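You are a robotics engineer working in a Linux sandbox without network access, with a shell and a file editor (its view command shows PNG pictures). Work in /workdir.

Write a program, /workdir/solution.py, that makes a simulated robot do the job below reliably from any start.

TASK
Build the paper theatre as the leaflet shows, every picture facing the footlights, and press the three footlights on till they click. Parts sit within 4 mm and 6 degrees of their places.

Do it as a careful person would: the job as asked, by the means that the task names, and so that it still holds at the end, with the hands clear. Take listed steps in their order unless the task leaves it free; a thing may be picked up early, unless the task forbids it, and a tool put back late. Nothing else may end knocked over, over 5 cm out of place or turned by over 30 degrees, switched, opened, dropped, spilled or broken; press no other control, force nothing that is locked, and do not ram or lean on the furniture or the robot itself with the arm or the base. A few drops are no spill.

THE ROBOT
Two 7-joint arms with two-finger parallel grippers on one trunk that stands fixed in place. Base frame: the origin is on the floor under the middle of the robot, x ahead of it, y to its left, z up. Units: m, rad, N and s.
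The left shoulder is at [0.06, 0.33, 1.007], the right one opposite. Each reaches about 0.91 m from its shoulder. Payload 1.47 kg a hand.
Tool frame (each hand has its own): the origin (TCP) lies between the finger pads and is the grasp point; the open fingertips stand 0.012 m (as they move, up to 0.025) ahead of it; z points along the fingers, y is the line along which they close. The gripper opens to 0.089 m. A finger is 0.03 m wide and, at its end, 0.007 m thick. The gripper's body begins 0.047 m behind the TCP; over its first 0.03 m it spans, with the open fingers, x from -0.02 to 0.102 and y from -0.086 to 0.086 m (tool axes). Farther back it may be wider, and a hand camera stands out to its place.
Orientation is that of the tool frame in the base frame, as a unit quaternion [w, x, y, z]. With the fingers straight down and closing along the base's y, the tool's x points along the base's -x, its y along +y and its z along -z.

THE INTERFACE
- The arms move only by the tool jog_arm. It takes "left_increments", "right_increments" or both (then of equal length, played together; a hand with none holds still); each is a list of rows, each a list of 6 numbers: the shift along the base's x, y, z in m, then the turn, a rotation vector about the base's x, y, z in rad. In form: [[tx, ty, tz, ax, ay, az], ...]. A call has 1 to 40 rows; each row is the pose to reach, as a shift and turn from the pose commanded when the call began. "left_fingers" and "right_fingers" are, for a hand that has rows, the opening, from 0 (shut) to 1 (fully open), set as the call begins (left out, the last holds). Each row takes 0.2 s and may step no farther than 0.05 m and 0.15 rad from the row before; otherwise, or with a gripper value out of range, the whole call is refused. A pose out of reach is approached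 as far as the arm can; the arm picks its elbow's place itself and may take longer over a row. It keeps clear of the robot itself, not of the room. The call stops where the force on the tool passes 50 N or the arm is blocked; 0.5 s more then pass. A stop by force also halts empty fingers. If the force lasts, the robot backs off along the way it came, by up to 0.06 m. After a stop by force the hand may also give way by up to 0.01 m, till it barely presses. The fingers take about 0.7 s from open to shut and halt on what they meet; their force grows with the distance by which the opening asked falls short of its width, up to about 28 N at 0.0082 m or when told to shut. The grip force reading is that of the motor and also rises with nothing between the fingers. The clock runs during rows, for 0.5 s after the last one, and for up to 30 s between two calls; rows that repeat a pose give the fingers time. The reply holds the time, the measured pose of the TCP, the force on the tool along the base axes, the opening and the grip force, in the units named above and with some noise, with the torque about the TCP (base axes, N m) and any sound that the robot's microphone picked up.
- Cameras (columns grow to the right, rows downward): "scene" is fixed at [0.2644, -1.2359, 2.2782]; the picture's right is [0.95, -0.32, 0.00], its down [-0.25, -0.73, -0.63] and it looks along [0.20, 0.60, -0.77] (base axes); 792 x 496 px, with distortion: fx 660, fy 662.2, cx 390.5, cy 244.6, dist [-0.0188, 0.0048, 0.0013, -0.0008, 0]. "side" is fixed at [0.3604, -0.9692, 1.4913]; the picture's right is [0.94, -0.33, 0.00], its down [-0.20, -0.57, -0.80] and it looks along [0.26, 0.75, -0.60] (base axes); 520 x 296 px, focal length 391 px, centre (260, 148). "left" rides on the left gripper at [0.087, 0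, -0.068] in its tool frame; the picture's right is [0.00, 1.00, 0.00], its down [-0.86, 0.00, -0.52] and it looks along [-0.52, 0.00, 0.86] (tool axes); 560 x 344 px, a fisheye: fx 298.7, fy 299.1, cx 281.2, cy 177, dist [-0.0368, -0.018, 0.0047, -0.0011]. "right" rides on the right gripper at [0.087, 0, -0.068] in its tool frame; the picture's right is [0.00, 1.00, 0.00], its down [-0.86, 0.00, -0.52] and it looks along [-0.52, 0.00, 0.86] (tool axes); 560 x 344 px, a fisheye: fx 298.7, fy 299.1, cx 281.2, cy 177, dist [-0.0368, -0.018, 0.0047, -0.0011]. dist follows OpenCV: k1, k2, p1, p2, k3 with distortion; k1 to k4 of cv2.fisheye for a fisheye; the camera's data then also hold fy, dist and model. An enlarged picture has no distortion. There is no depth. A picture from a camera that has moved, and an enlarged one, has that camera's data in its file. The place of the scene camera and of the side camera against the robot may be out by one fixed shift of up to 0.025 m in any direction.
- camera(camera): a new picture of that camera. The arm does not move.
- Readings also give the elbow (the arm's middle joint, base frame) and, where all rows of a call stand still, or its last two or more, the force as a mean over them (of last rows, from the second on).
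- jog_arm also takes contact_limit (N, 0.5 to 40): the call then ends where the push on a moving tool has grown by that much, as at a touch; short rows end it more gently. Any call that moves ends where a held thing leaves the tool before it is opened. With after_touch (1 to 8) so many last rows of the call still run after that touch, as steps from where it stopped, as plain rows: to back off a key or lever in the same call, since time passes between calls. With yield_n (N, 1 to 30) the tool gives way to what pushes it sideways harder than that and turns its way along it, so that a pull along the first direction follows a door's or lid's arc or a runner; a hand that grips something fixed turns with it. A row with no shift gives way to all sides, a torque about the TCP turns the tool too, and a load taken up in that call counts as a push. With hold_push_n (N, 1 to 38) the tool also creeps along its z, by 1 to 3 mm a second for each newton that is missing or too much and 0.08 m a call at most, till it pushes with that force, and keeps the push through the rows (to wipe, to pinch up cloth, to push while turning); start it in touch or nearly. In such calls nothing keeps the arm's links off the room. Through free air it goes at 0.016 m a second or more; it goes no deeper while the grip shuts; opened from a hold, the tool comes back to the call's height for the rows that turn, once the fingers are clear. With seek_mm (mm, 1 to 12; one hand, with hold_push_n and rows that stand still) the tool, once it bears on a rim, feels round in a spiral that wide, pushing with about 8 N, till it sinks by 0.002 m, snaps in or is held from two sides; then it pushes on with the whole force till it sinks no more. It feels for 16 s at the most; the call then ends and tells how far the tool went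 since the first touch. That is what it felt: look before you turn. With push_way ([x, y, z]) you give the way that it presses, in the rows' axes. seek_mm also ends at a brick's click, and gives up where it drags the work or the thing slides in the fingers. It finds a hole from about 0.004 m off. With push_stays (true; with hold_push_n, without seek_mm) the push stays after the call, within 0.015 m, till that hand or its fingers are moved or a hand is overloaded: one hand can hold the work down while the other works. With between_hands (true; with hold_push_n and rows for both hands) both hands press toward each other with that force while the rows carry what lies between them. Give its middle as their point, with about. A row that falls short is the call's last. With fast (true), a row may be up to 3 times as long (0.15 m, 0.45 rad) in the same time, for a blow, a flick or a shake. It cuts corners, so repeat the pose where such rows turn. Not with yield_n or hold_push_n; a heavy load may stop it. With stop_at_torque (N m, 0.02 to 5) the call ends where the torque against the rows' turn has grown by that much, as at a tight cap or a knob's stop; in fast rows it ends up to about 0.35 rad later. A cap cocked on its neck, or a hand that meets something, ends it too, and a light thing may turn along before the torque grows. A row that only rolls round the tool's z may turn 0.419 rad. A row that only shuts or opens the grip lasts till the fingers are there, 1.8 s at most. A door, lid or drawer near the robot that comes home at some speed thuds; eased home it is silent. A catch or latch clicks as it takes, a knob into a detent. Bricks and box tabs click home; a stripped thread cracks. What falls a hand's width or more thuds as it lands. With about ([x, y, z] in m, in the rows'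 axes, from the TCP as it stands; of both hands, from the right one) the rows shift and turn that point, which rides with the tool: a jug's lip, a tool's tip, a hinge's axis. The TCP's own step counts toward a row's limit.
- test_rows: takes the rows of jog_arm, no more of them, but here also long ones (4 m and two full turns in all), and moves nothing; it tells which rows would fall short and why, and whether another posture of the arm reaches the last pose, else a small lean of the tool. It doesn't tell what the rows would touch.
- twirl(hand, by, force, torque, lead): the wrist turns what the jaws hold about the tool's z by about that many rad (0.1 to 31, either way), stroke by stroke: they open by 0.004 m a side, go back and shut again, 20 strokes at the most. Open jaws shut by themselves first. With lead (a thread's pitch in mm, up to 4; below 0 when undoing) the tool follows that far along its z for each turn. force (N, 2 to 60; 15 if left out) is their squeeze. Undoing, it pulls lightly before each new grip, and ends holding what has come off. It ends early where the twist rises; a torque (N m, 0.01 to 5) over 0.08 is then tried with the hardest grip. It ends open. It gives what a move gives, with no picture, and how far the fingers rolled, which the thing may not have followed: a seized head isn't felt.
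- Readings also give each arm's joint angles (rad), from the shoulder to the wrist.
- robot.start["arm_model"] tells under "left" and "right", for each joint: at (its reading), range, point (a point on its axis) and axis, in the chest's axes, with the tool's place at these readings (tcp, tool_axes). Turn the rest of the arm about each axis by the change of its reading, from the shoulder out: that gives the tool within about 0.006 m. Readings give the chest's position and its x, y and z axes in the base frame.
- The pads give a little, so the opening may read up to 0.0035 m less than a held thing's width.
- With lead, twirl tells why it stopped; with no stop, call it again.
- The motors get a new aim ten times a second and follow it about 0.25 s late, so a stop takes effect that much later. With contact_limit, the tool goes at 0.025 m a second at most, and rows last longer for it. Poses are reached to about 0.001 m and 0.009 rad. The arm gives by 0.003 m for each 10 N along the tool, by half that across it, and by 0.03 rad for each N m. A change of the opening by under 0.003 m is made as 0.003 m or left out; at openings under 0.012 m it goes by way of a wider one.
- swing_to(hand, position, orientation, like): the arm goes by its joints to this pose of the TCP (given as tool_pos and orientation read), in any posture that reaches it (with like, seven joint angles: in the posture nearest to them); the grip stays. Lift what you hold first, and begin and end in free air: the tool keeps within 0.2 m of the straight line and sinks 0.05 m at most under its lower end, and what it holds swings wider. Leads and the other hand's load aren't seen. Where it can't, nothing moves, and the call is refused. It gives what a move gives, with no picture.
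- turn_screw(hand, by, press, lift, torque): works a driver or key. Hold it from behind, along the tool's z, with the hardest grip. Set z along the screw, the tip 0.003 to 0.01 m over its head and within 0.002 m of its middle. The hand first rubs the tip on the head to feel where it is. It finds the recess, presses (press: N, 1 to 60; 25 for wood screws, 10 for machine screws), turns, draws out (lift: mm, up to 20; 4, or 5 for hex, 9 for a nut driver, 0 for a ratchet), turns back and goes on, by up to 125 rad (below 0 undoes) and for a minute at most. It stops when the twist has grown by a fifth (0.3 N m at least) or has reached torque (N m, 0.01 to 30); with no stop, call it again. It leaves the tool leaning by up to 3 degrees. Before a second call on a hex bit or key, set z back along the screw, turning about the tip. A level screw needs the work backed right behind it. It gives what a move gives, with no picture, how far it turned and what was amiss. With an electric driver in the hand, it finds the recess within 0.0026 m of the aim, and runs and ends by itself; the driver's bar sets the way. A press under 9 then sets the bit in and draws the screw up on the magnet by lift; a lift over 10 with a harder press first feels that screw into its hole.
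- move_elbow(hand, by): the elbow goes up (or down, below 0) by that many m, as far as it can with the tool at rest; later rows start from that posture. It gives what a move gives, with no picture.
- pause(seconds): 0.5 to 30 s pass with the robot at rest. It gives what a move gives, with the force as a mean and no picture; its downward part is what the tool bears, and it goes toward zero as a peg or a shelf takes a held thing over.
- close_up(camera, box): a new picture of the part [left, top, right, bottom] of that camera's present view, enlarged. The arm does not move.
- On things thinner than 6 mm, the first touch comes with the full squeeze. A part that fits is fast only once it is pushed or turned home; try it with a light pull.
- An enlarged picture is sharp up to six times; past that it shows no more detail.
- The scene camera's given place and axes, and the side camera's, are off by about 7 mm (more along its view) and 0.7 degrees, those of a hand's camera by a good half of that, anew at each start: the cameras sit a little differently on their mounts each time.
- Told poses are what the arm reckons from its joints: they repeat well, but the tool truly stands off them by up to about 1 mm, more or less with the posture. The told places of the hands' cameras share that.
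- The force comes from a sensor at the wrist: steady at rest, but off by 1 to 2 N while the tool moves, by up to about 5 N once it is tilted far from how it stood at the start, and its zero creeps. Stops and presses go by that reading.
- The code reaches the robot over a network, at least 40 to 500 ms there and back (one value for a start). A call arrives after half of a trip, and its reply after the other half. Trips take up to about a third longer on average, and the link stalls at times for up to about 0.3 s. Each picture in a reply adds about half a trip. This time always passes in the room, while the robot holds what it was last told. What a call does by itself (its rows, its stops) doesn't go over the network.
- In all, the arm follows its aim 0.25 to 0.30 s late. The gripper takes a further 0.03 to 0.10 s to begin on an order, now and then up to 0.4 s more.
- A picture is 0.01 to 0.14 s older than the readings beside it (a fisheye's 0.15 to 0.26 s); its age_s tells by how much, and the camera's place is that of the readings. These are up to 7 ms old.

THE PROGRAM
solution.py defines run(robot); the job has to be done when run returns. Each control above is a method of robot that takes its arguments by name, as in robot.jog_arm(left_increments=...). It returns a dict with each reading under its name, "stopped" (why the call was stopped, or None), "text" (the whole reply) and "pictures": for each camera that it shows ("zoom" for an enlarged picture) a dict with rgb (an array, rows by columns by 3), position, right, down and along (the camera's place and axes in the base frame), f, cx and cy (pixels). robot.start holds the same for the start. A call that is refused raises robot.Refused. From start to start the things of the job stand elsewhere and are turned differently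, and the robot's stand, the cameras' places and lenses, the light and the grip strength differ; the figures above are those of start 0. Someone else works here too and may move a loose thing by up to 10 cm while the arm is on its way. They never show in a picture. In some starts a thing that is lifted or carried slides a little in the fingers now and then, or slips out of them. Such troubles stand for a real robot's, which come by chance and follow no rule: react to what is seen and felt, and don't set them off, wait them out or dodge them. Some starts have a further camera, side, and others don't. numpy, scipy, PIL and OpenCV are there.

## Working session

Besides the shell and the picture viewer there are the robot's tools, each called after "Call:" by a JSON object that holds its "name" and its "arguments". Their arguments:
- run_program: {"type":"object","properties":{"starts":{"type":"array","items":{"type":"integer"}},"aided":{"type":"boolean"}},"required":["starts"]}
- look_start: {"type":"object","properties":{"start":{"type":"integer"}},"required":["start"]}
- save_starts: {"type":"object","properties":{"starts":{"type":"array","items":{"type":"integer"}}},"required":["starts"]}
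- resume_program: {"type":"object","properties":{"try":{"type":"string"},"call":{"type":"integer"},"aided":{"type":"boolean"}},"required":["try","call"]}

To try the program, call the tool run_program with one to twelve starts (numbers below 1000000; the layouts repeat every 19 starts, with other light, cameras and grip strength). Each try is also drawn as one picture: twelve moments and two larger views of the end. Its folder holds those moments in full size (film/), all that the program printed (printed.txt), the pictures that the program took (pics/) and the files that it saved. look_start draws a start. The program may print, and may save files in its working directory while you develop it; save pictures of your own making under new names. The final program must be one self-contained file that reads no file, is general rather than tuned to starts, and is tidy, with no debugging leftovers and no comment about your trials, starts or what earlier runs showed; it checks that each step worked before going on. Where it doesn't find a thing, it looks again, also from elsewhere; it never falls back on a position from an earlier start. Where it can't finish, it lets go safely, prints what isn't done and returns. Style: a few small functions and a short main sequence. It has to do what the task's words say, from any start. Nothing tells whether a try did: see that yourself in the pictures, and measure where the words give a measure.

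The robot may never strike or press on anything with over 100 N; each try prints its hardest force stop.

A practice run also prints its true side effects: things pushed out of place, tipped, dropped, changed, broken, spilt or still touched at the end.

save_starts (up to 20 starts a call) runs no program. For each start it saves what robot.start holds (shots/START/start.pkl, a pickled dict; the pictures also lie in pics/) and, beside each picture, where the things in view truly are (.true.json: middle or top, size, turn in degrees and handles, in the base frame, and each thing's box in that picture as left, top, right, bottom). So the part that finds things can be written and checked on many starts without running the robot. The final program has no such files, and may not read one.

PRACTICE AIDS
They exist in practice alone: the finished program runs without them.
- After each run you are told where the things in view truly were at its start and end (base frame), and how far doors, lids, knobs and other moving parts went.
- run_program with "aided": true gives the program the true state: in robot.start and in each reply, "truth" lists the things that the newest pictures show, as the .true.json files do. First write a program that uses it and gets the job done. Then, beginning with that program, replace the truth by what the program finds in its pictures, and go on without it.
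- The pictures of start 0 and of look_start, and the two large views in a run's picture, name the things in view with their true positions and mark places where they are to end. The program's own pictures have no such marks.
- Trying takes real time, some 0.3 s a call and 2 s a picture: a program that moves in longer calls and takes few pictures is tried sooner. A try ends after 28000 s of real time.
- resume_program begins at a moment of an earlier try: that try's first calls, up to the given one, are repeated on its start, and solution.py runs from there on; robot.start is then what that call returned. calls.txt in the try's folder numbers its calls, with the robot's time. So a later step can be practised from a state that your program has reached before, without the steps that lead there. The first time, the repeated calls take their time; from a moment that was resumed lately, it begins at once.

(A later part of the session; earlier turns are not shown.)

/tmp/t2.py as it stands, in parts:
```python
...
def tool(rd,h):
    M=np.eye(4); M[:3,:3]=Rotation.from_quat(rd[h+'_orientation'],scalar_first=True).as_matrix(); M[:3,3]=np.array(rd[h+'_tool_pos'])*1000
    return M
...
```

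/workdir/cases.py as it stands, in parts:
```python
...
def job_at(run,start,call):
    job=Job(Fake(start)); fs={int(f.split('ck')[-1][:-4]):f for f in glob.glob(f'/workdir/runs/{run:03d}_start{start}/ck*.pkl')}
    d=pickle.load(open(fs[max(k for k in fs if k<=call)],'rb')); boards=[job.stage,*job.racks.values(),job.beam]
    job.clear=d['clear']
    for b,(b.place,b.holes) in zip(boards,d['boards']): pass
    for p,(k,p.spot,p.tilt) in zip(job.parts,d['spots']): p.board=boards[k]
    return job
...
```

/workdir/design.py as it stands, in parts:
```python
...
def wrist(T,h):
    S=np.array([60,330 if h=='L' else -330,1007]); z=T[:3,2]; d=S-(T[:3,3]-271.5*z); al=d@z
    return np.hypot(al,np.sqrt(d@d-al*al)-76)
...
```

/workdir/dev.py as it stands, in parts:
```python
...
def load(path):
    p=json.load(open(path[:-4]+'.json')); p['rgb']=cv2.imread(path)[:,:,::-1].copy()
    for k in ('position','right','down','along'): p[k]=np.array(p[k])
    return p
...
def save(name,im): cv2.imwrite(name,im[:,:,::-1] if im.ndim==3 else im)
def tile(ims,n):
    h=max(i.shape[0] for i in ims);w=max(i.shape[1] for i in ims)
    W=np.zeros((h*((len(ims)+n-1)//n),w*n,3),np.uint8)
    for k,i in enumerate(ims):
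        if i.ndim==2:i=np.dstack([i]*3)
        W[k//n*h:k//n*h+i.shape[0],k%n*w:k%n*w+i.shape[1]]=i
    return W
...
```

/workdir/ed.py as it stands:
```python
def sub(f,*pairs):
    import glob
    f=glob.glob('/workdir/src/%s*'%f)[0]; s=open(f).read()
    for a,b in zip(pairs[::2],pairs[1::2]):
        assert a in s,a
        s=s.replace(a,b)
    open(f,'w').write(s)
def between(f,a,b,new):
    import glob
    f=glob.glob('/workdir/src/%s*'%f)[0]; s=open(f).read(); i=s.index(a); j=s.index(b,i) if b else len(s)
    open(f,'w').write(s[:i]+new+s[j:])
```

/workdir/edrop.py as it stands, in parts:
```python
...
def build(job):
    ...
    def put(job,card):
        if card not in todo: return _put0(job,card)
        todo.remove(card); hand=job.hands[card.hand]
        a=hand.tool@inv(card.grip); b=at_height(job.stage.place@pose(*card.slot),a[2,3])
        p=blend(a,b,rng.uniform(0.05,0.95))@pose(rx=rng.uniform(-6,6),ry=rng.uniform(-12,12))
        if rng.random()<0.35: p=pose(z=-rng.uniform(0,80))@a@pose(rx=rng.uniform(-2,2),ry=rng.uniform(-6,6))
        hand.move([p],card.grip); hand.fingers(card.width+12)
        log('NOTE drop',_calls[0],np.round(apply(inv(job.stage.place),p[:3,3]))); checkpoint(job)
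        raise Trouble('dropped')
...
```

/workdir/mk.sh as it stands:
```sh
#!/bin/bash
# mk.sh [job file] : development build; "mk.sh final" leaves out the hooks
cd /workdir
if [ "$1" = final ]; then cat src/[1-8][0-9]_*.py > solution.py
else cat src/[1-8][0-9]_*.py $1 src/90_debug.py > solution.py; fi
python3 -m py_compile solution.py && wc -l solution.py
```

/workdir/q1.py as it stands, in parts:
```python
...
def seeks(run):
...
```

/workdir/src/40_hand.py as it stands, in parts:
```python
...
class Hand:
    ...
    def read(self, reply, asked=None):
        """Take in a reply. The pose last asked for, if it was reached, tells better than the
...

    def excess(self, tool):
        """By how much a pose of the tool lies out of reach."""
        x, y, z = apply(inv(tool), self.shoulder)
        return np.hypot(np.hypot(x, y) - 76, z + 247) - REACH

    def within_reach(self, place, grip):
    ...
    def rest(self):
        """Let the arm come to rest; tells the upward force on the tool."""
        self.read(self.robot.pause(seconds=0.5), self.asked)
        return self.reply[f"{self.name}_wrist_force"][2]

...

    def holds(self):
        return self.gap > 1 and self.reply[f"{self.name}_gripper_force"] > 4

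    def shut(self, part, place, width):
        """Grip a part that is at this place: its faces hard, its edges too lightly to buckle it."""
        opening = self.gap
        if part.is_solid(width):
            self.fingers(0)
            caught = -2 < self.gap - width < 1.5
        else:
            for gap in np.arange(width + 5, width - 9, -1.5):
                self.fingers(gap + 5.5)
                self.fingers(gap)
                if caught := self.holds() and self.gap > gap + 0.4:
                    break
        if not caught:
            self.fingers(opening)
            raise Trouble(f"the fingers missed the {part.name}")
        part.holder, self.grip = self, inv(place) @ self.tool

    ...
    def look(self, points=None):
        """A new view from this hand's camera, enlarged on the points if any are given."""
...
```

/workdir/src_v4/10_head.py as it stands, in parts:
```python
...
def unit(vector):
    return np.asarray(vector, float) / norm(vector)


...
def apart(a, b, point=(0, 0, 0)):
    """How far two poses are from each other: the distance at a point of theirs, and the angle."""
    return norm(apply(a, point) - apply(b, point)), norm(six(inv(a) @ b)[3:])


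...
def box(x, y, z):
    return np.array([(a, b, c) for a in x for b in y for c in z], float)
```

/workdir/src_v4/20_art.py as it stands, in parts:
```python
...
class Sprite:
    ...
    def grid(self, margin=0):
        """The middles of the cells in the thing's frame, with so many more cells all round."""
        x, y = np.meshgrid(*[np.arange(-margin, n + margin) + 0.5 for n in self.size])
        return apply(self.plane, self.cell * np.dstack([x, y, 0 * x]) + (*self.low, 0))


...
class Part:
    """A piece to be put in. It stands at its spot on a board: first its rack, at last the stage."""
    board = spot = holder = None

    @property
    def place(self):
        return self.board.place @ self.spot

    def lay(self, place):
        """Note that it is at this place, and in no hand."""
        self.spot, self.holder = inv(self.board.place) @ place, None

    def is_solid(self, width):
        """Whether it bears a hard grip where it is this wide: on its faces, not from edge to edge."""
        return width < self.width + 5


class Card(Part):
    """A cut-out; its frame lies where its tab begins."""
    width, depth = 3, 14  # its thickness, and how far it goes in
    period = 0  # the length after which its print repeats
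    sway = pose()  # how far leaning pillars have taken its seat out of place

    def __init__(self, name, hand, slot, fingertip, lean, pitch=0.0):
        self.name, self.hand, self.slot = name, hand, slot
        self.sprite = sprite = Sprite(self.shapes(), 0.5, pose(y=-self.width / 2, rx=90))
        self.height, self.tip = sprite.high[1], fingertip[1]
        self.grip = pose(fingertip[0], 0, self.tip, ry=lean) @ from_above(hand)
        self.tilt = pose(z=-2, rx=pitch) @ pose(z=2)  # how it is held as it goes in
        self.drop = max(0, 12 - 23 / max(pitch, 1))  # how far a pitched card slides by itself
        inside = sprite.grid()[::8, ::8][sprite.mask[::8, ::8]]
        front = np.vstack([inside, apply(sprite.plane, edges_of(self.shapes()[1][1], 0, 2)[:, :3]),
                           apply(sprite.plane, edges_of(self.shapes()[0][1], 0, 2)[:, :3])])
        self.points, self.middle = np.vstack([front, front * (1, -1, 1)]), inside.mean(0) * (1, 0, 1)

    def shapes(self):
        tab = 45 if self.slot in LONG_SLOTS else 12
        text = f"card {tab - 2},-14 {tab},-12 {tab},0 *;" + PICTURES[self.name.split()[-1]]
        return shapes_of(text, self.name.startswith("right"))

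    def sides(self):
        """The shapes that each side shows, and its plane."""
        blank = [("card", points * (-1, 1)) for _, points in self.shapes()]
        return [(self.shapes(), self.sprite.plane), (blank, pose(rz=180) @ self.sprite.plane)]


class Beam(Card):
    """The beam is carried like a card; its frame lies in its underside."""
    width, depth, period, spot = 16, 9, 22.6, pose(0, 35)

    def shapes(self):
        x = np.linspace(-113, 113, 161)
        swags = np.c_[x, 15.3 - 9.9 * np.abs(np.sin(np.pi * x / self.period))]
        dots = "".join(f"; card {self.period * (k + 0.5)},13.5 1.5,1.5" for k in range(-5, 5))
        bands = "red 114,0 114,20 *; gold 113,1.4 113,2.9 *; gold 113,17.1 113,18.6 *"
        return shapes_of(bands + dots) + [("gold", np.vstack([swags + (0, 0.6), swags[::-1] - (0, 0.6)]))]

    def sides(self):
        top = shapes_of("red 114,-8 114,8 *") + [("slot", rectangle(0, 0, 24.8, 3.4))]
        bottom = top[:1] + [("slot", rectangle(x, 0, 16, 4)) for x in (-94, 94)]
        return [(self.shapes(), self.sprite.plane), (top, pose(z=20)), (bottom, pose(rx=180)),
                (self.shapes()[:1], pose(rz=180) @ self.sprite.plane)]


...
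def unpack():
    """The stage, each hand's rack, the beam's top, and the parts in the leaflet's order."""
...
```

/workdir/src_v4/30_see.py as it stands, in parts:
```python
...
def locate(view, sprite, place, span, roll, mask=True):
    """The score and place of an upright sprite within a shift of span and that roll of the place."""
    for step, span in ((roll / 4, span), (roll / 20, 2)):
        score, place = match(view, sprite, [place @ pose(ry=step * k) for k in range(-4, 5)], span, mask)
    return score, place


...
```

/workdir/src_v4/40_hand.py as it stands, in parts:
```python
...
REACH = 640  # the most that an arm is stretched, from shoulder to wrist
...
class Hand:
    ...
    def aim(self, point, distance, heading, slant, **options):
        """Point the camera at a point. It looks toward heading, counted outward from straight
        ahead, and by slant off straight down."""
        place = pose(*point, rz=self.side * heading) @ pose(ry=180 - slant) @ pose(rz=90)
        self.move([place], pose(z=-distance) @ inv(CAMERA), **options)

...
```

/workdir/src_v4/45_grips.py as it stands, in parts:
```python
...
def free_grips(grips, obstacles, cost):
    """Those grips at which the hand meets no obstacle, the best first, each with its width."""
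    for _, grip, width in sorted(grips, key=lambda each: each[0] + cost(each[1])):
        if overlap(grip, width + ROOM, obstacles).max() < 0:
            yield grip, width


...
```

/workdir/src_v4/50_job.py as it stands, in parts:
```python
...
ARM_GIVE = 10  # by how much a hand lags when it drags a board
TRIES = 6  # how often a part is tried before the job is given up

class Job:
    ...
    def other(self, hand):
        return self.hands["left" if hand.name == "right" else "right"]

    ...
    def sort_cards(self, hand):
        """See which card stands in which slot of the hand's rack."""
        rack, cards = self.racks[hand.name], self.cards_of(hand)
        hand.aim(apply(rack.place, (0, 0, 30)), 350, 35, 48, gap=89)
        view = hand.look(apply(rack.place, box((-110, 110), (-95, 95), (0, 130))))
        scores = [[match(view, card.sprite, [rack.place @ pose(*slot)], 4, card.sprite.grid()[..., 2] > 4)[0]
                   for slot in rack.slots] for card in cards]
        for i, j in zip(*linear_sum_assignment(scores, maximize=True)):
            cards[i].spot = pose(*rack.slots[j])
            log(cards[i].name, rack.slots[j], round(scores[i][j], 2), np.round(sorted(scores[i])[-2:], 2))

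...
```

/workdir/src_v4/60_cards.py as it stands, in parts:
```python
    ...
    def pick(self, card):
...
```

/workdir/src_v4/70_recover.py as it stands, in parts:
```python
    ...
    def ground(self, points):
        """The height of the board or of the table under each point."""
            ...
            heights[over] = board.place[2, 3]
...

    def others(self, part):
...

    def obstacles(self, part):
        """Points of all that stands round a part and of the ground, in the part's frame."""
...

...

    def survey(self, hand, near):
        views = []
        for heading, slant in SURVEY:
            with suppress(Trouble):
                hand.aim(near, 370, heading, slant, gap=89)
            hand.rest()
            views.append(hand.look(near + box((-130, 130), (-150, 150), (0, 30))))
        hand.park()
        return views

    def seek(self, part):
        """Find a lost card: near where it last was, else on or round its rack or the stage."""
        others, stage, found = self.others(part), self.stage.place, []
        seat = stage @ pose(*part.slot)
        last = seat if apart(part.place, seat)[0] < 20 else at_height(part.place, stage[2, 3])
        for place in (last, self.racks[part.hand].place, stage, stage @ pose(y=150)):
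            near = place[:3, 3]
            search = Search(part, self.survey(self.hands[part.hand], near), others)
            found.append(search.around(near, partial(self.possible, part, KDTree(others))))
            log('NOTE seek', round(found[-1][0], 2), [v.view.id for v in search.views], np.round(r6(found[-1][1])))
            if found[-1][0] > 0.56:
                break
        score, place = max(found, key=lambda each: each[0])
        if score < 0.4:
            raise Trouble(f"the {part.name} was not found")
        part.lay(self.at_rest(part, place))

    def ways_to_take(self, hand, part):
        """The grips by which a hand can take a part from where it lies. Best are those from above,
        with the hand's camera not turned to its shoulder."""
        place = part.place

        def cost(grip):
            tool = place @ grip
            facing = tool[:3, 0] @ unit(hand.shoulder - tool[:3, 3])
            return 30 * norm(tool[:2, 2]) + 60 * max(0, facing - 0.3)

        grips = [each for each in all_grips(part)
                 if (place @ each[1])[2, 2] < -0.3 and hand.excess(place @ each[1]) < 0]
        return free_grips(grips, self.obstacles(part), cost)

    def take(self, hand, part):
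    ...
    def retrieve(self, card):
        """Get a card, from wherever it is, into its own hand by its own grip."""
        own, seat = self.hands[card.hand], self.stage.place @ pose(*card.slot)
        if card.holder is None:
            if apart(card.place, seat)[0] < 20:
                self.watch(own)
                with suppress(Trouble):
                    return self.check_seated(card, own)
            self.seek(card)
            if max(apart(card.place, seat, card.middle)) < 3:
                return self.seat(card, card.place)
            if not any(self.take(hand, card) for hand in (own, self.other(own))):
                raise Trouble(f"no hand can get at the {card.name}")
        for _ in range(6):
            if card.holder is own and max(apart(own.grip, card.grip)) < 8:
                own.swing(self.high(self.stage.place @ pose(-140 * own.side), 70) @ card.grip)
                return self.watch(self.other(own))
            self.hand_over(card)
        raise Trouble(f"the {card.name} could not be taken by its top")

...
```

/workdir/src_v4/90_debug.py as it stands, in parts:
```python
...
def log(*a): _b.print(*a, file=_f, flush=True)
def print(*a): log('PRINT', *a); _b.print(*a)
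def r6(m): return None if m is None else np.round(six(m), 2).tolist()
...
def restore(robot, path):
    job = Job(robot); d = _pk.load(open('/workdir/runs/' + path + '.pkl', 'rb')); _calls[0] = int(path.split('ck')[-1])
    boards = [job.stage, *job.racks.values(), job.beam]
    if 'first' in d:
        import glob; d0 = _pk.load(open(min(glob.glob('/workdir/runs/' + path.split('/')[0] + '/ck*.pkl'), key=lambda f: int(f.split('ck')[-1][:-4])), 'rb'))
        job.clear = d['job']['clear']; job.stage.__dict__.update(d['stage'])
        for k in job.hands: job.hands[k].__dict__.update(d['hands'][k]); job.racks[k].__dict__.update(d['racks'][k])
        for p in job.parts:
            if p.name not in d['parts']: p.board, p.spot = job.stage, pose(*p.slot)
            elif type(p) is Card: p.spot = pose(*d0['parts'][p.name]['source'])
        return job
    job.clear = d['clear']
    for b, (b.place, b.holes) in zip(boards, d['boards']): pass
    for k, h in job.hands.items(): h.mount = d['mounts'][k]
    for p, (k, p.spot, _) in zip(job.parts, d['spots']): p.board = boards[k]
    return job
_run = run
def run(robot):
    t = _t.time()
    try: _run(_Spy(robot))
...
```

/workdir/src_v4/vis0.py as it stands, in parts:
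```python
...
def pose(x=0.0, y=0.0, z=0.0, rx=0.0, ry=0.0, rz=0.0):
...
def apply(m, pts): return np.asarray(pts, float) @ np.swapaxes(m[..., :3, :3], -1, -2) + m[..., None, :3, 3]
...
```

```bash
cd /workdir; python3 - <<'E'
from ed import *
sub('20','''    board = spot = holder = None
''','''    board = spot = home = holder = None
''','''    period = 0  # the length after which its print repeats
''','''    period = 0  # the length after which its print repeats
    sure = 0.56  # the score at which a search for it ends
''','''    width, depth, period, spot = 16, 9, 22.6, pose(0, 35)
''','''    width, depth, period, sure, spot = 16, 9, 22.6, 0.32, pose(0, 35)
''')
sub('50','''cards[i].spot = pose(*rack.slots[j])''','''cards[i].spot = cards[i].home = pose(*rack.slots[j])''')
sub('70','''found[-1][0] > 0.56''','''found[-1][0] > part.sure''','''score < 0.4:''','''score < 0.7 * part.sure:''',
'''    def survey(self''','''    def stands_in_rack(self, card):
        """Whether a card stands in its slot of the rack; views from two sides have to agree on it."""
        hand, home, places = self.hands[card.hand], card.board.place @ card.home, []
        for heading, slant in ((35, 48), (5, 56)):
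            hand.aim(apply(home, card.middle), 370, heading, slant, gap=89)
            hand.rest()
            view = hand.look(apply(home, card.points) + box(*[(-20, 20)] * 3)[:, None])
            score, seen = locate(view, card.sprite, home, 14, 16, card.sprite.grid()[..., 2] > 4)
            log('NOTE stands', round(score, 2), r6(inv(home) @ seen))
            places.append(seen)
            if score < 0.5 or max(apart(seen, places[0], card.middle)) > 4.5:
                return False
        card.lay(home if max(apart(seen, home, card.middle)) < 3.5 else seen)
        return True

    def survey(self''','''            self.seek(card)
''','''            if card.home is not None and self.stands_in_rack(card):
                return self.pick(card)
            self.seek(card)
''')
sub('70','''hand.look(apply(home, card.points) + box(*[(-20, 20)] * 3)[:, None])''','''hand.look(np.vstack([apply(home, card.points + (k, 0, k)) for k in (-20, 20)]))''')
sub('90','''    for p, (k, p.spot, _) in zip(job.parts, d['spots']): p.board = boards[k]
    return job''','''    for p, (k, p.spot, _) in zip(job.parts, d['spots']): p.board = boards[k]
    import glob; d0 = _pk.load(open(min(glob.glob('/workdir/runs/' + path.split('/')[0] + '/ck*.pkl'), key=lambda f: int(f.split('ck')[-1][:-4])), 'rb'))
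    for p, (k, spot, _) in zip(job.parts, d0['spots']):
        if type(p) is Card: p.home = spot
    return job''')
E
cat p6.py; python3 tab.py 52 | cut -c1-900 | grep -v "^  \(backdrop\|crest\|.*footlight\)" | grep "drop\|left the tool\|---" | sed 's/\[[0-9]*, [0-9]*, [0-9]*, [0-9]*, [0-9]*, [0-9]*\]//g' | grep -v "left fern\|toadstool 4\|toadstool 5\|cottage\|left oak 2[56]\|deer 1[67]" | cut -c1-620
```

```text
from cases import *
import time,sys
cv2.setNumThreads(1); L=listing(eval(os.environ.get('RUNS','[34]'))); exec(os.environ.get('X',''))
for i in map(int,sys.argv[1:]):
    if not os.path.exists(f'v/t{i}.pkl'): continue
    job,part,views,near,t=case(L[i]); t0=time.time()
    p=pickle.load(open(f'v/t{i}.pkl','rb')); e=t-apply(p,part.mid)
    if norm(e)>3: p=pose(*e)@p
    part.spot=inv(part.board.place)@job.at_rest(part,p); own=job.hands[part.hand]; out='NONE'
    for h in (own,job.other(own)):
        g=next(job.ways_to_take(h,part),None)
        if g: out='%s w%d d%.1f'%('own' if h is own else 'oth',round(g[1]),-(part.place@g[0])[2,2]); break
    print(i,part.name[-7:],'slope%d'%np.degrees(np.arccos(abs(p[2,1]))),*np.round(apply(inv(job.stage.place),t)).astype(int),out,'%ds'%(time.time()-t0),flush=True)
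--- 1 (L1)
--- 10 (L10)
  left pine 121: <heard: thud> ! drop 132 [-306 125 175] ! T:dropped ! seek 0.64  [ 646 119 761 24 -111 -109] ! T:no hand can get at the left pine ! seek 0.64  [ 646 119 760 25 -111 -110] ! T:no hand can get at the left pine ! GAVE UP the left pine could not be put in
  left pillar 715: <stopped in row 4 (left hand): the held thing left the tool; the commanded pose is now the measured one> ! T:stopped in row 4 (left hand): the held thing left the tool; the commanded pose is now the measured one ! seek 0.71  [661 73 776 63 68 -74] ! take left [-24 0 50 127 0 127] 3 down -0.99 ! over right [ 32 0 53 0 -30 0] z [ 0.5 -0.8 -0.1] [ 0.4 0.9 -0.1] ! met [0.29, -0.23, -0.48] ! over left [ -5 0 131 177 -0 31] z [-0.1 1 -0.2] [-0.1 -1 0.1] ! met [0.6, -0.21, 0.07]
  beam 816: <stopped in row 5 (right hand): the held thing left the tool; the commanded pose is now the measured one> ! T:stopped in row 5 (right hand): the held thing left the tool; the commanded pose is now the measured one ! seek 0.01  [ 639 -521 777 -107 30 -13] ! seek 0.35  [ 735 -498 768 -79 -54 54] ! seek 0.01  [ 628 -212 818 -69 -75 68] ! seek 0.01  [ 613 -209 821 -65 91 -16] ! T:the beam was not found ! seek 0.0  [ 636 -536 792 -106 41 -5] ! seek 0.35  [ 735 -499 768 -79 -55 54] ! seek 0.01  [ 628 -213 819 -68 -75 68] ! seek 0.02  [ 952 -281 763 -89 -113 45] ! T:the beam was not found ! GAVE UP the beam 
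--- 13 (L13)
--- 3 (L3)
  right pine 307: <heard: thud | stopped in row 5 (right hand): the held thing left the tool; the commanded pose is now the > ! T:stopped in row 5 (right hand): the held thing left the tool; the commanded pose is now the measured one ! seek 0.34  [ 919 -430 748 15 -39 154] ! seek 0.0  [ 777 -488 760 1 1 -70] ! seek 0.0  [629 -89 771 0 1 -89] ! seek 0.42  [ 908 -227 741 -48 -75 73] ! take right [ 4 -20 58 -99 110 57] 38 down -0.82 ! T:the fingers missed the right pine ! seek 0.42  [ 909 -225 743 -48 -81 71] ! seek 0.0  [ 776 -488 760 0 1 -71] ! seek 0.37  [ 649 -250 806 -67 -87 -82] ! seek 0.42  [ 909 -227 742 -50
--- 5 (L5)
  left pine 117: <heard: thud> ! drop 128 [-152 73 174] ! T:dropped ! seek 0.71  [730 74 763 99 21 18] ! take right [ -5 24 52 100 80 -13] 45 down -0.58 ! over left [ 20 0 105 -0 -150 -0] z [ 0.5 0.6 -0.6] [ 0.6 -0.5 -0.6] ! pivot 41 0.0 [1.57, 0.55, 0.79, 2.14, -90.85, -3.04] ! met [-0.04, -0.22, -0.18] ! over right [ 29 0 -3 0 -30 0] z [ 0.2 -0.9 -0.4] [ 0.4 0.9 -0.3] ! met [0.48, -0.19, 0.14] ! over left [ -8 0 113 177 -0 31] z [-0.1 1 -0.2] [-0.1 -1 0.1] ! met [-0.51, -0.53, 0.22] own None ! T:the stage is not where it was H 0.85 7.5,0.0,0.8 r-6.6
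  left oak 304: <heard: thud> ! drop 315 [ 76 62 174] ! T:dropped ! seek 0.34  [ 760 -260 863 88 136 -31] ! seek 0.25  [ 691 -240 802 41 95 -29] ! seek 0.32  [ 762 -259 871 90 145 -32] ! seek 0.3  [657 -74 856 -99 -92 44] ! T:the left oak was not found ! seek 0.34  [ 760 -260 863 89 135 -31] ! seek 0.29  [ 871 -332 746 9 63 -38] ! seek 0.36  [ 538 93 744 -35 85 -129] ! seek 0.3  [ 660 -84 852 -87 -101 36] ! T:the left oak was not found ! GAVE UP the left oak could not be put in
--- 9 (L9)
  left pine 116: <heard: thud> ! drop 127 [-365 89 150] ! T:dropped ! seek 0.67  [682 346 762 12 134 111] ! take left [ -0 13 38 69 69 -69] 40 down -0.98 ! over right [ 29 0 -3 0 -30 0] z [ 0.6 -0.7 -0.4] [ 0.3 0.7 -0.7] ! pivot 41 0.42 [-0.38, -1.05, 0.97, 0.01, -0.78, 0.68] ! met [-0.25, -0.35, -0.35] ! over left [ -8 0 113 177 -0 31] z [-0.1 1 -0.2] [-0.1 -1 0.1] ! met [0.27, 0.28, -0.01]
  beam 617: <heard: thud> ! drop 636 [247 140 160] ! T:dropped ! seek 0.53  [ 727 -311 758 -1 1 -92] ! seek 0.52  [ 727 -311 758 -1 1 -92] ! seek 0.01  [666 -85 832 -63 70 -69] ! seek 0.01  [ 941 -244 779 -59 -108 63] ! take right [ 0 0 30 0 180 0] 16 down -1.0 H 0.43 0.0,0.0,-0.5 r-0.0 PORTAL 0.3,0.3 r0.2 S 0.54 0.0,0.0,0.5 r0.0
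```

```bash
cd /workdir; grep -n "stands_in_rack" src/*.py; python3 - <<'E'
from q1 import *
L=seeks(52)
for i,c in enumerate(L):
    if c['n']==0: print(i,c['start'],c['name'],c['views'][0],end='; ')
ims=[]
for i,ks in ((6,(2,4)),(0,(2,4)),(27,(2,4))):
    c=L[i]
    for k in ks:
        im=V(52,c['start'],c['views'][k]).picture['rgb']; s=480/im.shape[1]; ims.append(np.clip(cv2.resize(im,None,fx=s,fy=s,interpolation=cv2.INTER_AREA)*1.3,0,255).astype(np.uint8)[:400])
save('v/a.png',tile(ims[::2]+ims[1::2],3))
E
```

```text
src/70_recover.py:35:    def stands_in_rack(self, card):
src/70_recover.py:185:            if card.home is not None and self.stands_in_rack(card):
0 1 deer 47; 2 1 left fern 96; 4 1 left pillar 163; 6 10 left pine 35; 8 10 left oak 66; 10 10 toadstool 112; 12 10 left pillar 171; 13 10 beam 194; 15 13 deer 43; 17 13 left fern 110; 19 13 left pillar 177; 21 3 cottage 31; 23 3 right pine 93; 25 3 right oak 152; 26 5 left pine 35; 27 5 left oak 67; 29 5 toadstool 134; 31 5 beam 203; 32 9 left pine 35; 33 9 left oak 61; 34 9 toadstool 109; 35 9 beam 138; 
```

View /workdir/v/a.png

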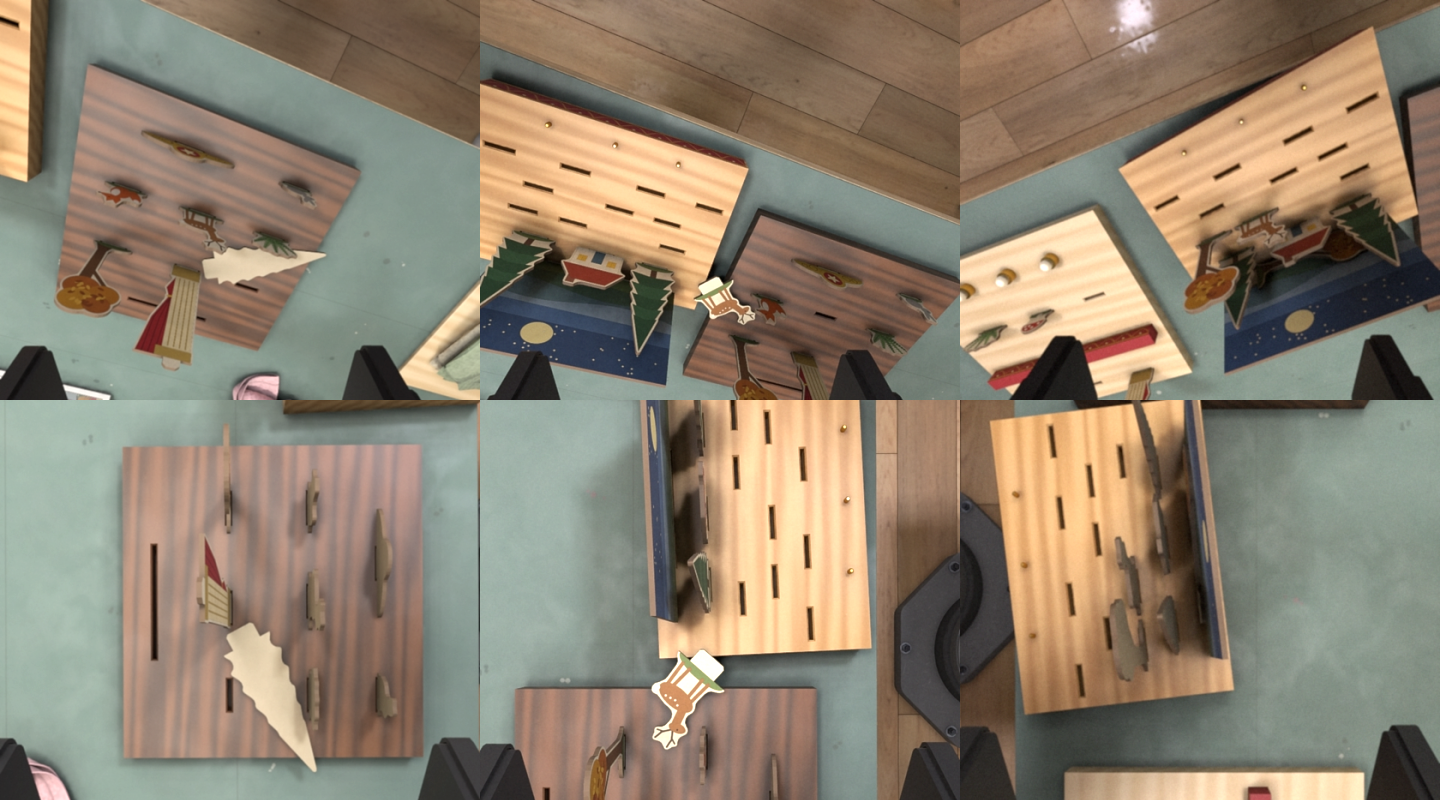

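```bash
cd /workdir; cat > q2.py <<'E'
from q1 import *
import time
rng=np.random.default_rng(int(sys.argv[1])); t0=time.time(); res=[]
starts=[31,33,34,35,37,44]
while time.time()-t0<150:
    st=int(rng.choice(starts)); cks=sorted(int(f.split('ck')[-1][:-4]) for f in glob.glob(f'runs/046_start{st}/ck*.pkl'))
    k=int(rng.choice([1,2,3,4,5,6,7,8,9,10,11,12,13,15])); job=job_at(46,st,cks[k]); part=job.parts[k]
    o=job.others(part); tree=KDTree(o); home=part.place
    for _ in range(200):
        c=home[:3,3]+np.r_[rng.normal(0,45,2),1.5]
        p=pose(*c,rz=rng.uniform(0,360))@pose(rx=rng.choice([-90,90]))@pose(*-part.middle)
        if abs(job.ground(c[None])[0]-home[2,3])<1 and tree.query(apply(p,part.points))[0].min()>3 and job.ground(apply(p,part.points)).max()<home[2,3]+1: break
    else: continue
    part.lay(p); own=job.hands[part.hand]; out='NONE'
    for h in (own,job.other(own)):
        if next(job.ways_to_take(h,part),None): out='own' if h is own else 'oth'; break
    res.append((st,cks[k],k,p,out))
pickle.dump(res,open(f'v/flat{sys.argv[1]}.pkl','wb'))
E
export OMP_NUM_THREADS=1 OPENBLAS_NUM_THREADS=1; python3 q2.py 1 & python3 q2.py 2; wait; python3 - <<'E'
from q1 import *
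R=sum((pickle.load(open(f'v/flat{i}.pkl','rb')) for i in (1,2)),[]); names=[p.name for p in unpack()[3]]
for k in sorted({r[2] for r in R}): o=[r[4] for r in R if r[2]==k]; print(names[k],len(o),'none',o.count('NONE'),'oth',o.count('oth'),end='; ')
print(len(R),sum(r[4]=='NONE' for r in R))
E
```

```text
cottage 16 none 0 oth 0; left pine 30 none 1 oth 0; right pine 22 none 1 oth 0; deer 29 none 1 oth 0; right oak 21 none 1 oth 0; left oak 27 none 1 oth 0; fox 19 none 0 oth 0; left fern 18 none 0 oth 0; right fern 26 none 0 oth 0; toadstool 25 none 0 oth 0; hare 20 none 0 oth 0; left pillar 26 none 0 oth 0; right pillar 33 none 0 oth 0; crest 16 none 0 oth 0; 328 5
```

```bash
cd /workdir; f() { awk "/^  #$2 /{p=1} p{print} /^  #$3 /{exit}" runs/052_start$1/log.txt | grep -v "view\|fit v\|match v" | sed 's/ e \[[^]]*\]//; s/<genexpr>.//; s/try_swing.swing.//' | cut -c1-170; }; n=$(grep -n -m1 "NOTE take" runs/052_start1/log.txt | cut -d: -f1); sed -n "$n,+60p" runs/052_start1/log.txt | grep -v "view\|fit v\|match v" | sed 's/ e \[[^]]*\]//; s/<genexpr>.//; s/try_swing.swing.//' | cut -c1-170 | grep -v "shut.* 0\.[0-9] q" | head -24; echo; f 5 160 186 | grep -v "shut.* 0\.[0-9] q"
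```

```text
NOTE take left [-21. -24. -16. -50.  18. -75.] 28 down -0.4
  #222 t529.5 l take/retrieve n3 at [600.0, 0.4, 954.9] F [1.5, 1.2, -0.7] gap 40.4 0.0 q [1.8, 1.0, -1.2, 2.0, 1.7, -0.1, -0.4] 
  #223 t536.5 l take/retrieve n5 at [600.1, 0.6, 802.6] F [1.3, 1.2, -0.7] gap 40.4 0.0 q [1.8, 1.6, -1.2, 1.8, 2.2, 0.1, -0.4] 
  #224 t544.0 l take/retrieve n33 at [626.3, -0.3, 791.4] F [1.2, 1.5, -1.0] gap 40.4 0.0 q [1.8, 1.7, -1.2, 1.7, 2.2, 0.1, -0.4] 
  #242 t568.2 l fingers/shut/take/retrieve n2 at [626.0, -0.2, 791.5] F [1.1, 1.1, -0.7] gap 23.2 4.2 q [1.8, 1.7, -1.2, 1.7, 2.3, 0.1, -0.4] 
  #243 t570.8 l take/retrieve n9 at [625.9, 0.1, 813.7] F [1.2, 1.4, -0.8] gap 23.2 4.2 q [1.8, 1.6, -1.2, 1.8, 2.2, 0.1, -0.4] 
  #244 t575.0 l take/retrieve n17 at [625.8, -0.2, 1034.6] F [1.2, 1.5, -1.2] gap 23.2 4.2 q [1.9, 1.1, -1.4, 2.0, 1.3, 0.1, -0.0] 
  #245 swing r park/hand_over/retrieve q [-0.1, -0.5, -0.2, 2.2, -0.1, 1.4, -2.2] 
  #246 swing l meet/hand_over/retrieve q [1.1, -0.1, -0.8, 2.0, 1.3, 0.5, -1.0] 
  #247 swing r meet/hand_over/retrieve q [0.2, 0.2, -0.0, 1.5, -2.3, -0.9, -2.6] 
NOTE over right [ 33.   0.  16.   0. -45.   0.] z [ 0.5 -0.7 -0.4] [ 0.5  0.7 -0.5]
PRINT Trouble with the deer: the deer is no longer in the fingers
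  #248 swing r park/hands_up/take_stock q [-0.1, -0.5, -0.2, 2.2, -0.1, 1.4, -2.2] 
  #249 swing l park/hands_up/take_stock q [-0.1, -0.5, -0.2, 2.2, -0.1, 1.4, -2.2] 
  #250 t596.9 l aim/guesses/find/take_stock n17 at [563.6, 82.4, 1053.9] F [-0.1, 0.6, 0.9] gap 88.4 0.0 q [0.3, 0.3, 0.2, 1.4, -0.1, 1.5, -2.2] 
     TEXT heard: thud
  #252 t601.9 l aim/find/take_stock n17 at [673.2, 174.5, 1006.2] F [-0.5, 0.3, 0.3] gap 88.4 0.1 q [-0.0, 0.5, 0.1, 1.3, 0.5, 1.3, -1.6] 
  #254 t606.6 l aim/take_stock n17 at [496.7, -161.0, 994.4] F [0.0, 0.2, 0.1] gap 88.4 0.0 q [0.7, 0.7, 0.3, 1.0, -0.2, 1.4, -1.9] 
  #256 swing l park/take_stock q [-0.1, -0.5, -0.2, 2.2, -0.1, 1.4, -2.2] 
  #257 t614.5 l aim/survey/seek/retrieve n17 at [419.9, -19.2, 952.0] F [0.2, 0.6, -0.5] gap 88.4 0.0 q [0.2, 0.0, 0.7, 2.2, -0.5, 0.9, -1.6] 
  #260 t618.7 l aim/survey/seek/retrieve n9 at [471.1, -107.8, 951.4] F [0.2, 0.6, -0.6] gap 88.4 0.0 q [0.5, 0.6, 0.6, 1.4, -0.8, 1.4, -1.1] 
  #263 t622.9 l aim/survey/seek/retrieve n9 at [510.6, -4.6, 1017.1] F [-0.2, 0.4, 0.1] gap 88.4 0.1 q [-0.0, 0.4, 0.8, 1.5, -0.3, 1.3, -2.0] 
  #266 t628.5 l aim/survey/seek/retrieve n17 at [603.3, -61.6, 1022.2] F [-0.5, 0.4, 0.1] gap 88.4 0.1 q [0.4, 0.8, 0.5, 0.8, -0.3, 1.6, -0.8] 
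  #269 t632.6 l aim/survey/seek/retrieve n9 at [612.0, 71.7, 1037.1] F [-0.2, 0.5, 0.3] gap 88.4 0.0 q [-0.4, 0.4, 0.8, 1.6, 0.2, 1.1, -1.3] 
```

```bash
cd /workdir; n=$(grep -n -m1 "NOTE take" runs/052_start5/log.txt | cut -d: -f1); sed -n "$((n-6)),+90p" runs/052_start5/log.txt | grep -v "view\|match v" | sed 's/ e \[[^]]*\]//; s/<genexpr>.//; s/try_swing.swing.//' | cut -c1-175 | grep -v "shut.* 0\.[0-9] q" | grep -v "hand_over/retrieve n\|NOTE met" | head -34; grep "fit v.* stage" runs/052_start5/log.txt | sed -n 16,24p | cut -c1-150
```

```text
  #154 t339.1 l aim/survey/seek/retrieve n9 at [691.9, 24.2, 1033.5] F [-0.1, 0.7, 0.5] gap 88.8 0.0 q [0.3, 0.7, 0.3, 0.9, -0.2, 1.4, -0.2] 
  #157 swing l park/survey/seek/retrieve q [-0.1, -0.5, -0.2, 2.2, -0.1, 1.4, -2.2] 
NOTE seek 0.71 [35, 36, 37, 38, 39, 40] [730.  74. 763.  99.  21.  18.]
  #158 swing l park/take/retrieve q [-0.1, -0.5, -0.2, 2.2, -0.1, 1.4, -2.2] 
  #159 swing r take/retrieve q [0.1, 0.9, 0.2, 0.8, 0.8, 1.2, -1.4] 
NOTE take right [ -5.  24.  52. 100.  80. -13.] 45 down -0.58
  #161 t378.8 r take/retrieve n3 at [746.8, 3.1, 954.7] F [0.2, 0.4, -0.2] gap 55.9 0.1 q [0.2, 1.0, 0.2, 0.9, 0.9, 1.1, -1.5] 
  #162 t386.3 r take/retrieve n5 at [747.2, 3.0, 790.7] F [0.7, 0.3, -0.1] gap 55.9 0.1 q [0.1, 1.2, 0.2, 0.9, 0.9, 1.0, -1.8] 
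  #163 t393.6 r take/retrieve n33 at [753.5, 21.4, 783.1] F [0.2, 0.4, -0.2] gap 55.9 0.2 q [0.2, 1.3, 0.2, 0.8, 0.9, 1.0, -1.7] 
     TEXT the right forearm leant on something, up to 19 N
     TEXT the right forearm leant on something, up to 18 N
     TEXT the right forearm leant on something, up to 15 N
     TEXT the right forearm leant on something, up to 12 N
     TEXT the right forearm leant on something, up to 11 N
     TEXT the right forearm leant on something, up to 11 N
     TEXT the right forearm leant on something, up to 8 N
     TEXT the right forearm leant on something, up to 6 N
     TEXT the right forearm leant on something, up to 5 N
  #175 t408.1 r fingers/shut/take/retrieve n2 at [748.0, 25.8, 775.1] F [0.5, -0.2, 0.3] gap 42.9 1.2 q [0.2, 1.3, 0.2, 0.8, 0.9, 1.0, -1.7] 
  #177 t411.1 r fingers/shut/take/retrieve n2 at [748.0, 25.8, 775.3] F [0.2, 1.0, 2.1] gap 42.1 5.4 q [0.2, 1.3, 0.2, 0.8, 0.9, 1.0, -1.7] 
  #178 t413.6 r take/retrieve n9 at [748.2, 25.7, 797.2] F [0.3, -0.1, -0.1] gap 42.1 5.0 q [0.2, 1.2, 0.2, 0.9, 0.9, 1.0, -1.7] 
  #179 t417.7 r take/retrieve n17 at [748.2, 25.1, 1083.4] F [0.5, 0.1, -0.2] gap 42.1 4.8 q [0.2, 0.9, 0.2, 0.7, 0.8, 1.2, -1.3] 
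  #180 swing l park/hand_over/retrieve q [-0.1, -0.5, -0.2, 2.2, -0.1, 1.4, -2.2] 
  REFUSED swing_to meet/hand_over/retrieve it found no way there; nothing moved
  #181 swing r meet/hand_over/retrieve q [-0.2, -0.5, -0.2, 2.2, -0.1, 1.4, -2.2] 
  REFUSED swing_to meet/hand_over/retrieve it found no way there; nothing moved
  #183 swing r meet/hand_over/retrieve q [-0.9, 0.7, 1.4, 2.0, -0.7, 0.2, -3.1] 
  #184 swing l meet/hand_over/retrieve q [-0.7, -0.6, 0.9, 2.1, 1.1, 0.8, -1.1] 
NOTE over left [  20.    0.  105.   -0. -150.   -0.] z [ 0.5  0.6 -0.6] [ 0.6 -0.5 -0.6]
NOTE pivot 41 0.0 [1.57, 0.55, 0.79, 2.14, -90.85, -3.04]
  #191 swing r park/hand_over/retrieve q [-0.2, -0.5, -0.2, 2.2, -0.1, 1.4, -2.2] 
  #192 swing r park/hand_over/retrieve q [-0.2, -0.5, -0.2, 2.2, -0.1, 1.4, -2.2] 
  REFUSED swing_to meet/hand_over/retrieve it found no way there; nothing moved
  #193 swing l meet/hand_over/retrieve q [-0.1, -0.5, -0.2, 2.2, -0.1, 1.4, -2.2] 
   fit v30 stage from [589.09, -91.93, 769.65, 0.0, 0.0, -87.39] moved [-1.19, -0.67, 0.64, 0.0, 0.0, 0.19]
   fit v34 stage from [589.09, -91.93, 769.65, 0.0, 0.0, -87.39] moved [-0.23, -0.28, 0.0, 0.0, 0.0, 0.18]
   fit v42 stage from [588.8, -91.71, 769.65, 0.0, 0.0, -87.21] moved None
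   fit v43 stage from [588.8, -91.71, 769.65, 0.0, 0.0, -87.21] moved None
   fit v44 stage from [588.8, -91.71, 769.65, 0.0, 0.0, -87.21] moved None
   fit v46 stage from [589.28, -67.53, 769.65, 0.0, 0.0, -84.0] moved [0.89, 0.68, 0.0, 0.0, 0.0, 0.55]
   fit v47 stage from [590.05, -68.35, 769.65, 0.0, 0.0, -83.45] moved [0.31, -0.22, 0.0, 0.0, 0.0, -0.05]
   fit v48 stage from [589.87, -68.68, 769.65, 0.0, 0.0, -83.5] moved [-0.41, -0.09, 0.0, 0.0, 0.0, 0.18]
   fit v49 stage from [589.74, -68.28, 769.65, 0.0, 0.0, -83.32] moved [0.21, 0.25, 0.96, 0.0, 0.0, -0.17]
```

```bash
cd /workdir; python3 - <<'E'
from ed import *
sub('40','''    def excess(self, tool):
        """By how much a pose of the tool lies out of reach."""
        x, y, z = apply(inv(tool), self.shoulder)
        return np.hypot(np.hypot(x, y) - 76, z + 247) - REACH
''','''    def wrist(self, tool):
        """Where the forearm ends at a pose of the tool."""
        return apply(tool, (*76 * unit(apply(inv(tool), self.shoulder)[:2]), -247))

    def excess(self, tool):
        """By how much a pose of the tool lies out of reach."""
        return norm(self.wrist(tool) - self.shoulder) - REACH
''','''    def holds(self):
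        return self.gap > 1 and self.reply[f"{self.name}_gripper_force"] > 4
''','''    def holds(self, force=2):
        return self.gap > 1 and self.reply[f"{self.name}_gripper_force"] > force
''','''self.holds() and self.gap > gap + 0.4''','''self.holds(4) and self.gap > gap + 0.4''')
sub('70','''        place = part.place

        def cost''','''        place, others = part.place, KDTree(self.others(part))

        def cost''','''        return free_grips(grips, self.obstacles(part), cost)
''','''        for grip, width in free_grips(grips, self.obstacles(part), cost):
            if others.query(np.linspace(hand.wrist(place @ grip), hand.shoulder))[0].min() > ARM_RADIUS:
                yield grip, width
''')
sub('50','''TRIES = 6''','''ARM_RADIUS = 60
TRIES = 6''')
E
grep -h "^real" runs/052_*/log.txt runs/046_*/log.txt | tr '\n' ';'; ls -l --time-style=full-iso runs/052_*/v1.pkl runs/052_*/log.txt | awk '{print substr($7,1,8),$9}'; python3 - <<'E'
import glob,re
# idle grip force readings with open, empty fingers
v=[]
for f in glob.glob('/workdir/runs/0[45]*/log.txt'):
    for l in open(f):
        m=re.search(r'gap ([\d.]+) ([\d.]+) q',l)
        if m and float(m[1])>1 and 1.0<float(m[2])<=4 and 'shut' not in l: v.append((l.split()[3][:28],m[1],m[2]))
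print(len(v),v[:30])
E
```

```text
real 4564 cpu 1459;real 6000 cpu 2434;real 4001 cpu 1008;real 3656 cpu 1243;real 5130 cpu 1754;real 3914 cpu 1209;real 1039 cpu 63;real 857 cpu 53;real 898 cpu 51;real 916 cpu 55;real 468 cpu 100;real 930 cpu 54;real 4755 cpu 3178;real 1017 cpu 59;18:05:11 runs/052_start1/log.txt
16:49:15 runs/052_start1/v1.pkl
18:29:37 runs/052_start10/log.txt
16:49:45 runs/052_start10/v1.pkl
17:55:50 runs/052_start13/log.txt
16:49:17 runs/052_start13/v1.pkl
17:50:34 runs/052_start3/log.txt
16:49:49 runs/052_start3/v1.pkl
18:14:37 runs/052_start5/log.txt
16:49:15 runs/052_start5/v1.pkl
17:54:22 runs/052_start9/log.txt
16:49:16 runs/052_start9/v1.pkl
4 [('swing/hands_up/take_stock', '17.0', '4.0'), ('swing/hands_up/take_stock', '17.0', '3.8'), ('swing/park/hands_up', '17.0', '4.0'), ('swing/hands_up/let_go', '17.0', '3.7')]
```

```bash
cd /workdir; python3 - <<'E'
s=open('edrop.py').read()
s=s.replace("if rng.random()<0.35: p=pose(z=-rng.uniform(0,80))@a@pose(rx=rng.uniform(-2,2),ry=rng.uniform(-6,6))",
"""r=rng.random()
        if r<0.55: p=pose(z=-rng.uniform(0,40))@a@pose(0,rng.uniform(-3,3),rx=rng.uniform(-2,2),ry=rng.uniform(-6,6))
        if r<0.15: p=card.place@pose(rng.uniform(-2,2),rng.uniform(-1.5,1.5),card.depth+4,ry=rng.uniform(-4,4))""")
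open('edrop.py','w').write(s)
E
./mk.sh edrop.py; python3 - <<'E'
from q1 import *
job=job_at(52,5,128); part=job.parts[2]; part.lay(pose(730,74,763,99,21,18))
for h in job.hands.values():
    g=next(job.ways_to_take(h,part),None); print(h.name,None if g is None else (r6(g[0]),g[1],(part.place@g[0])[2,2]))
    t=pose(700,100*h.side,900,170,20,0); x,y,z=apply(inv(t),h.shoulder); print(h.excess(t),np.hypot(np.hypot(x,y)-76,z+247)-640)
E
```

```text
1722 solution.py
right None
-10.572587753142784 -10.57258775314267
left None
-37.1133167368539 -37.11331673685379
```

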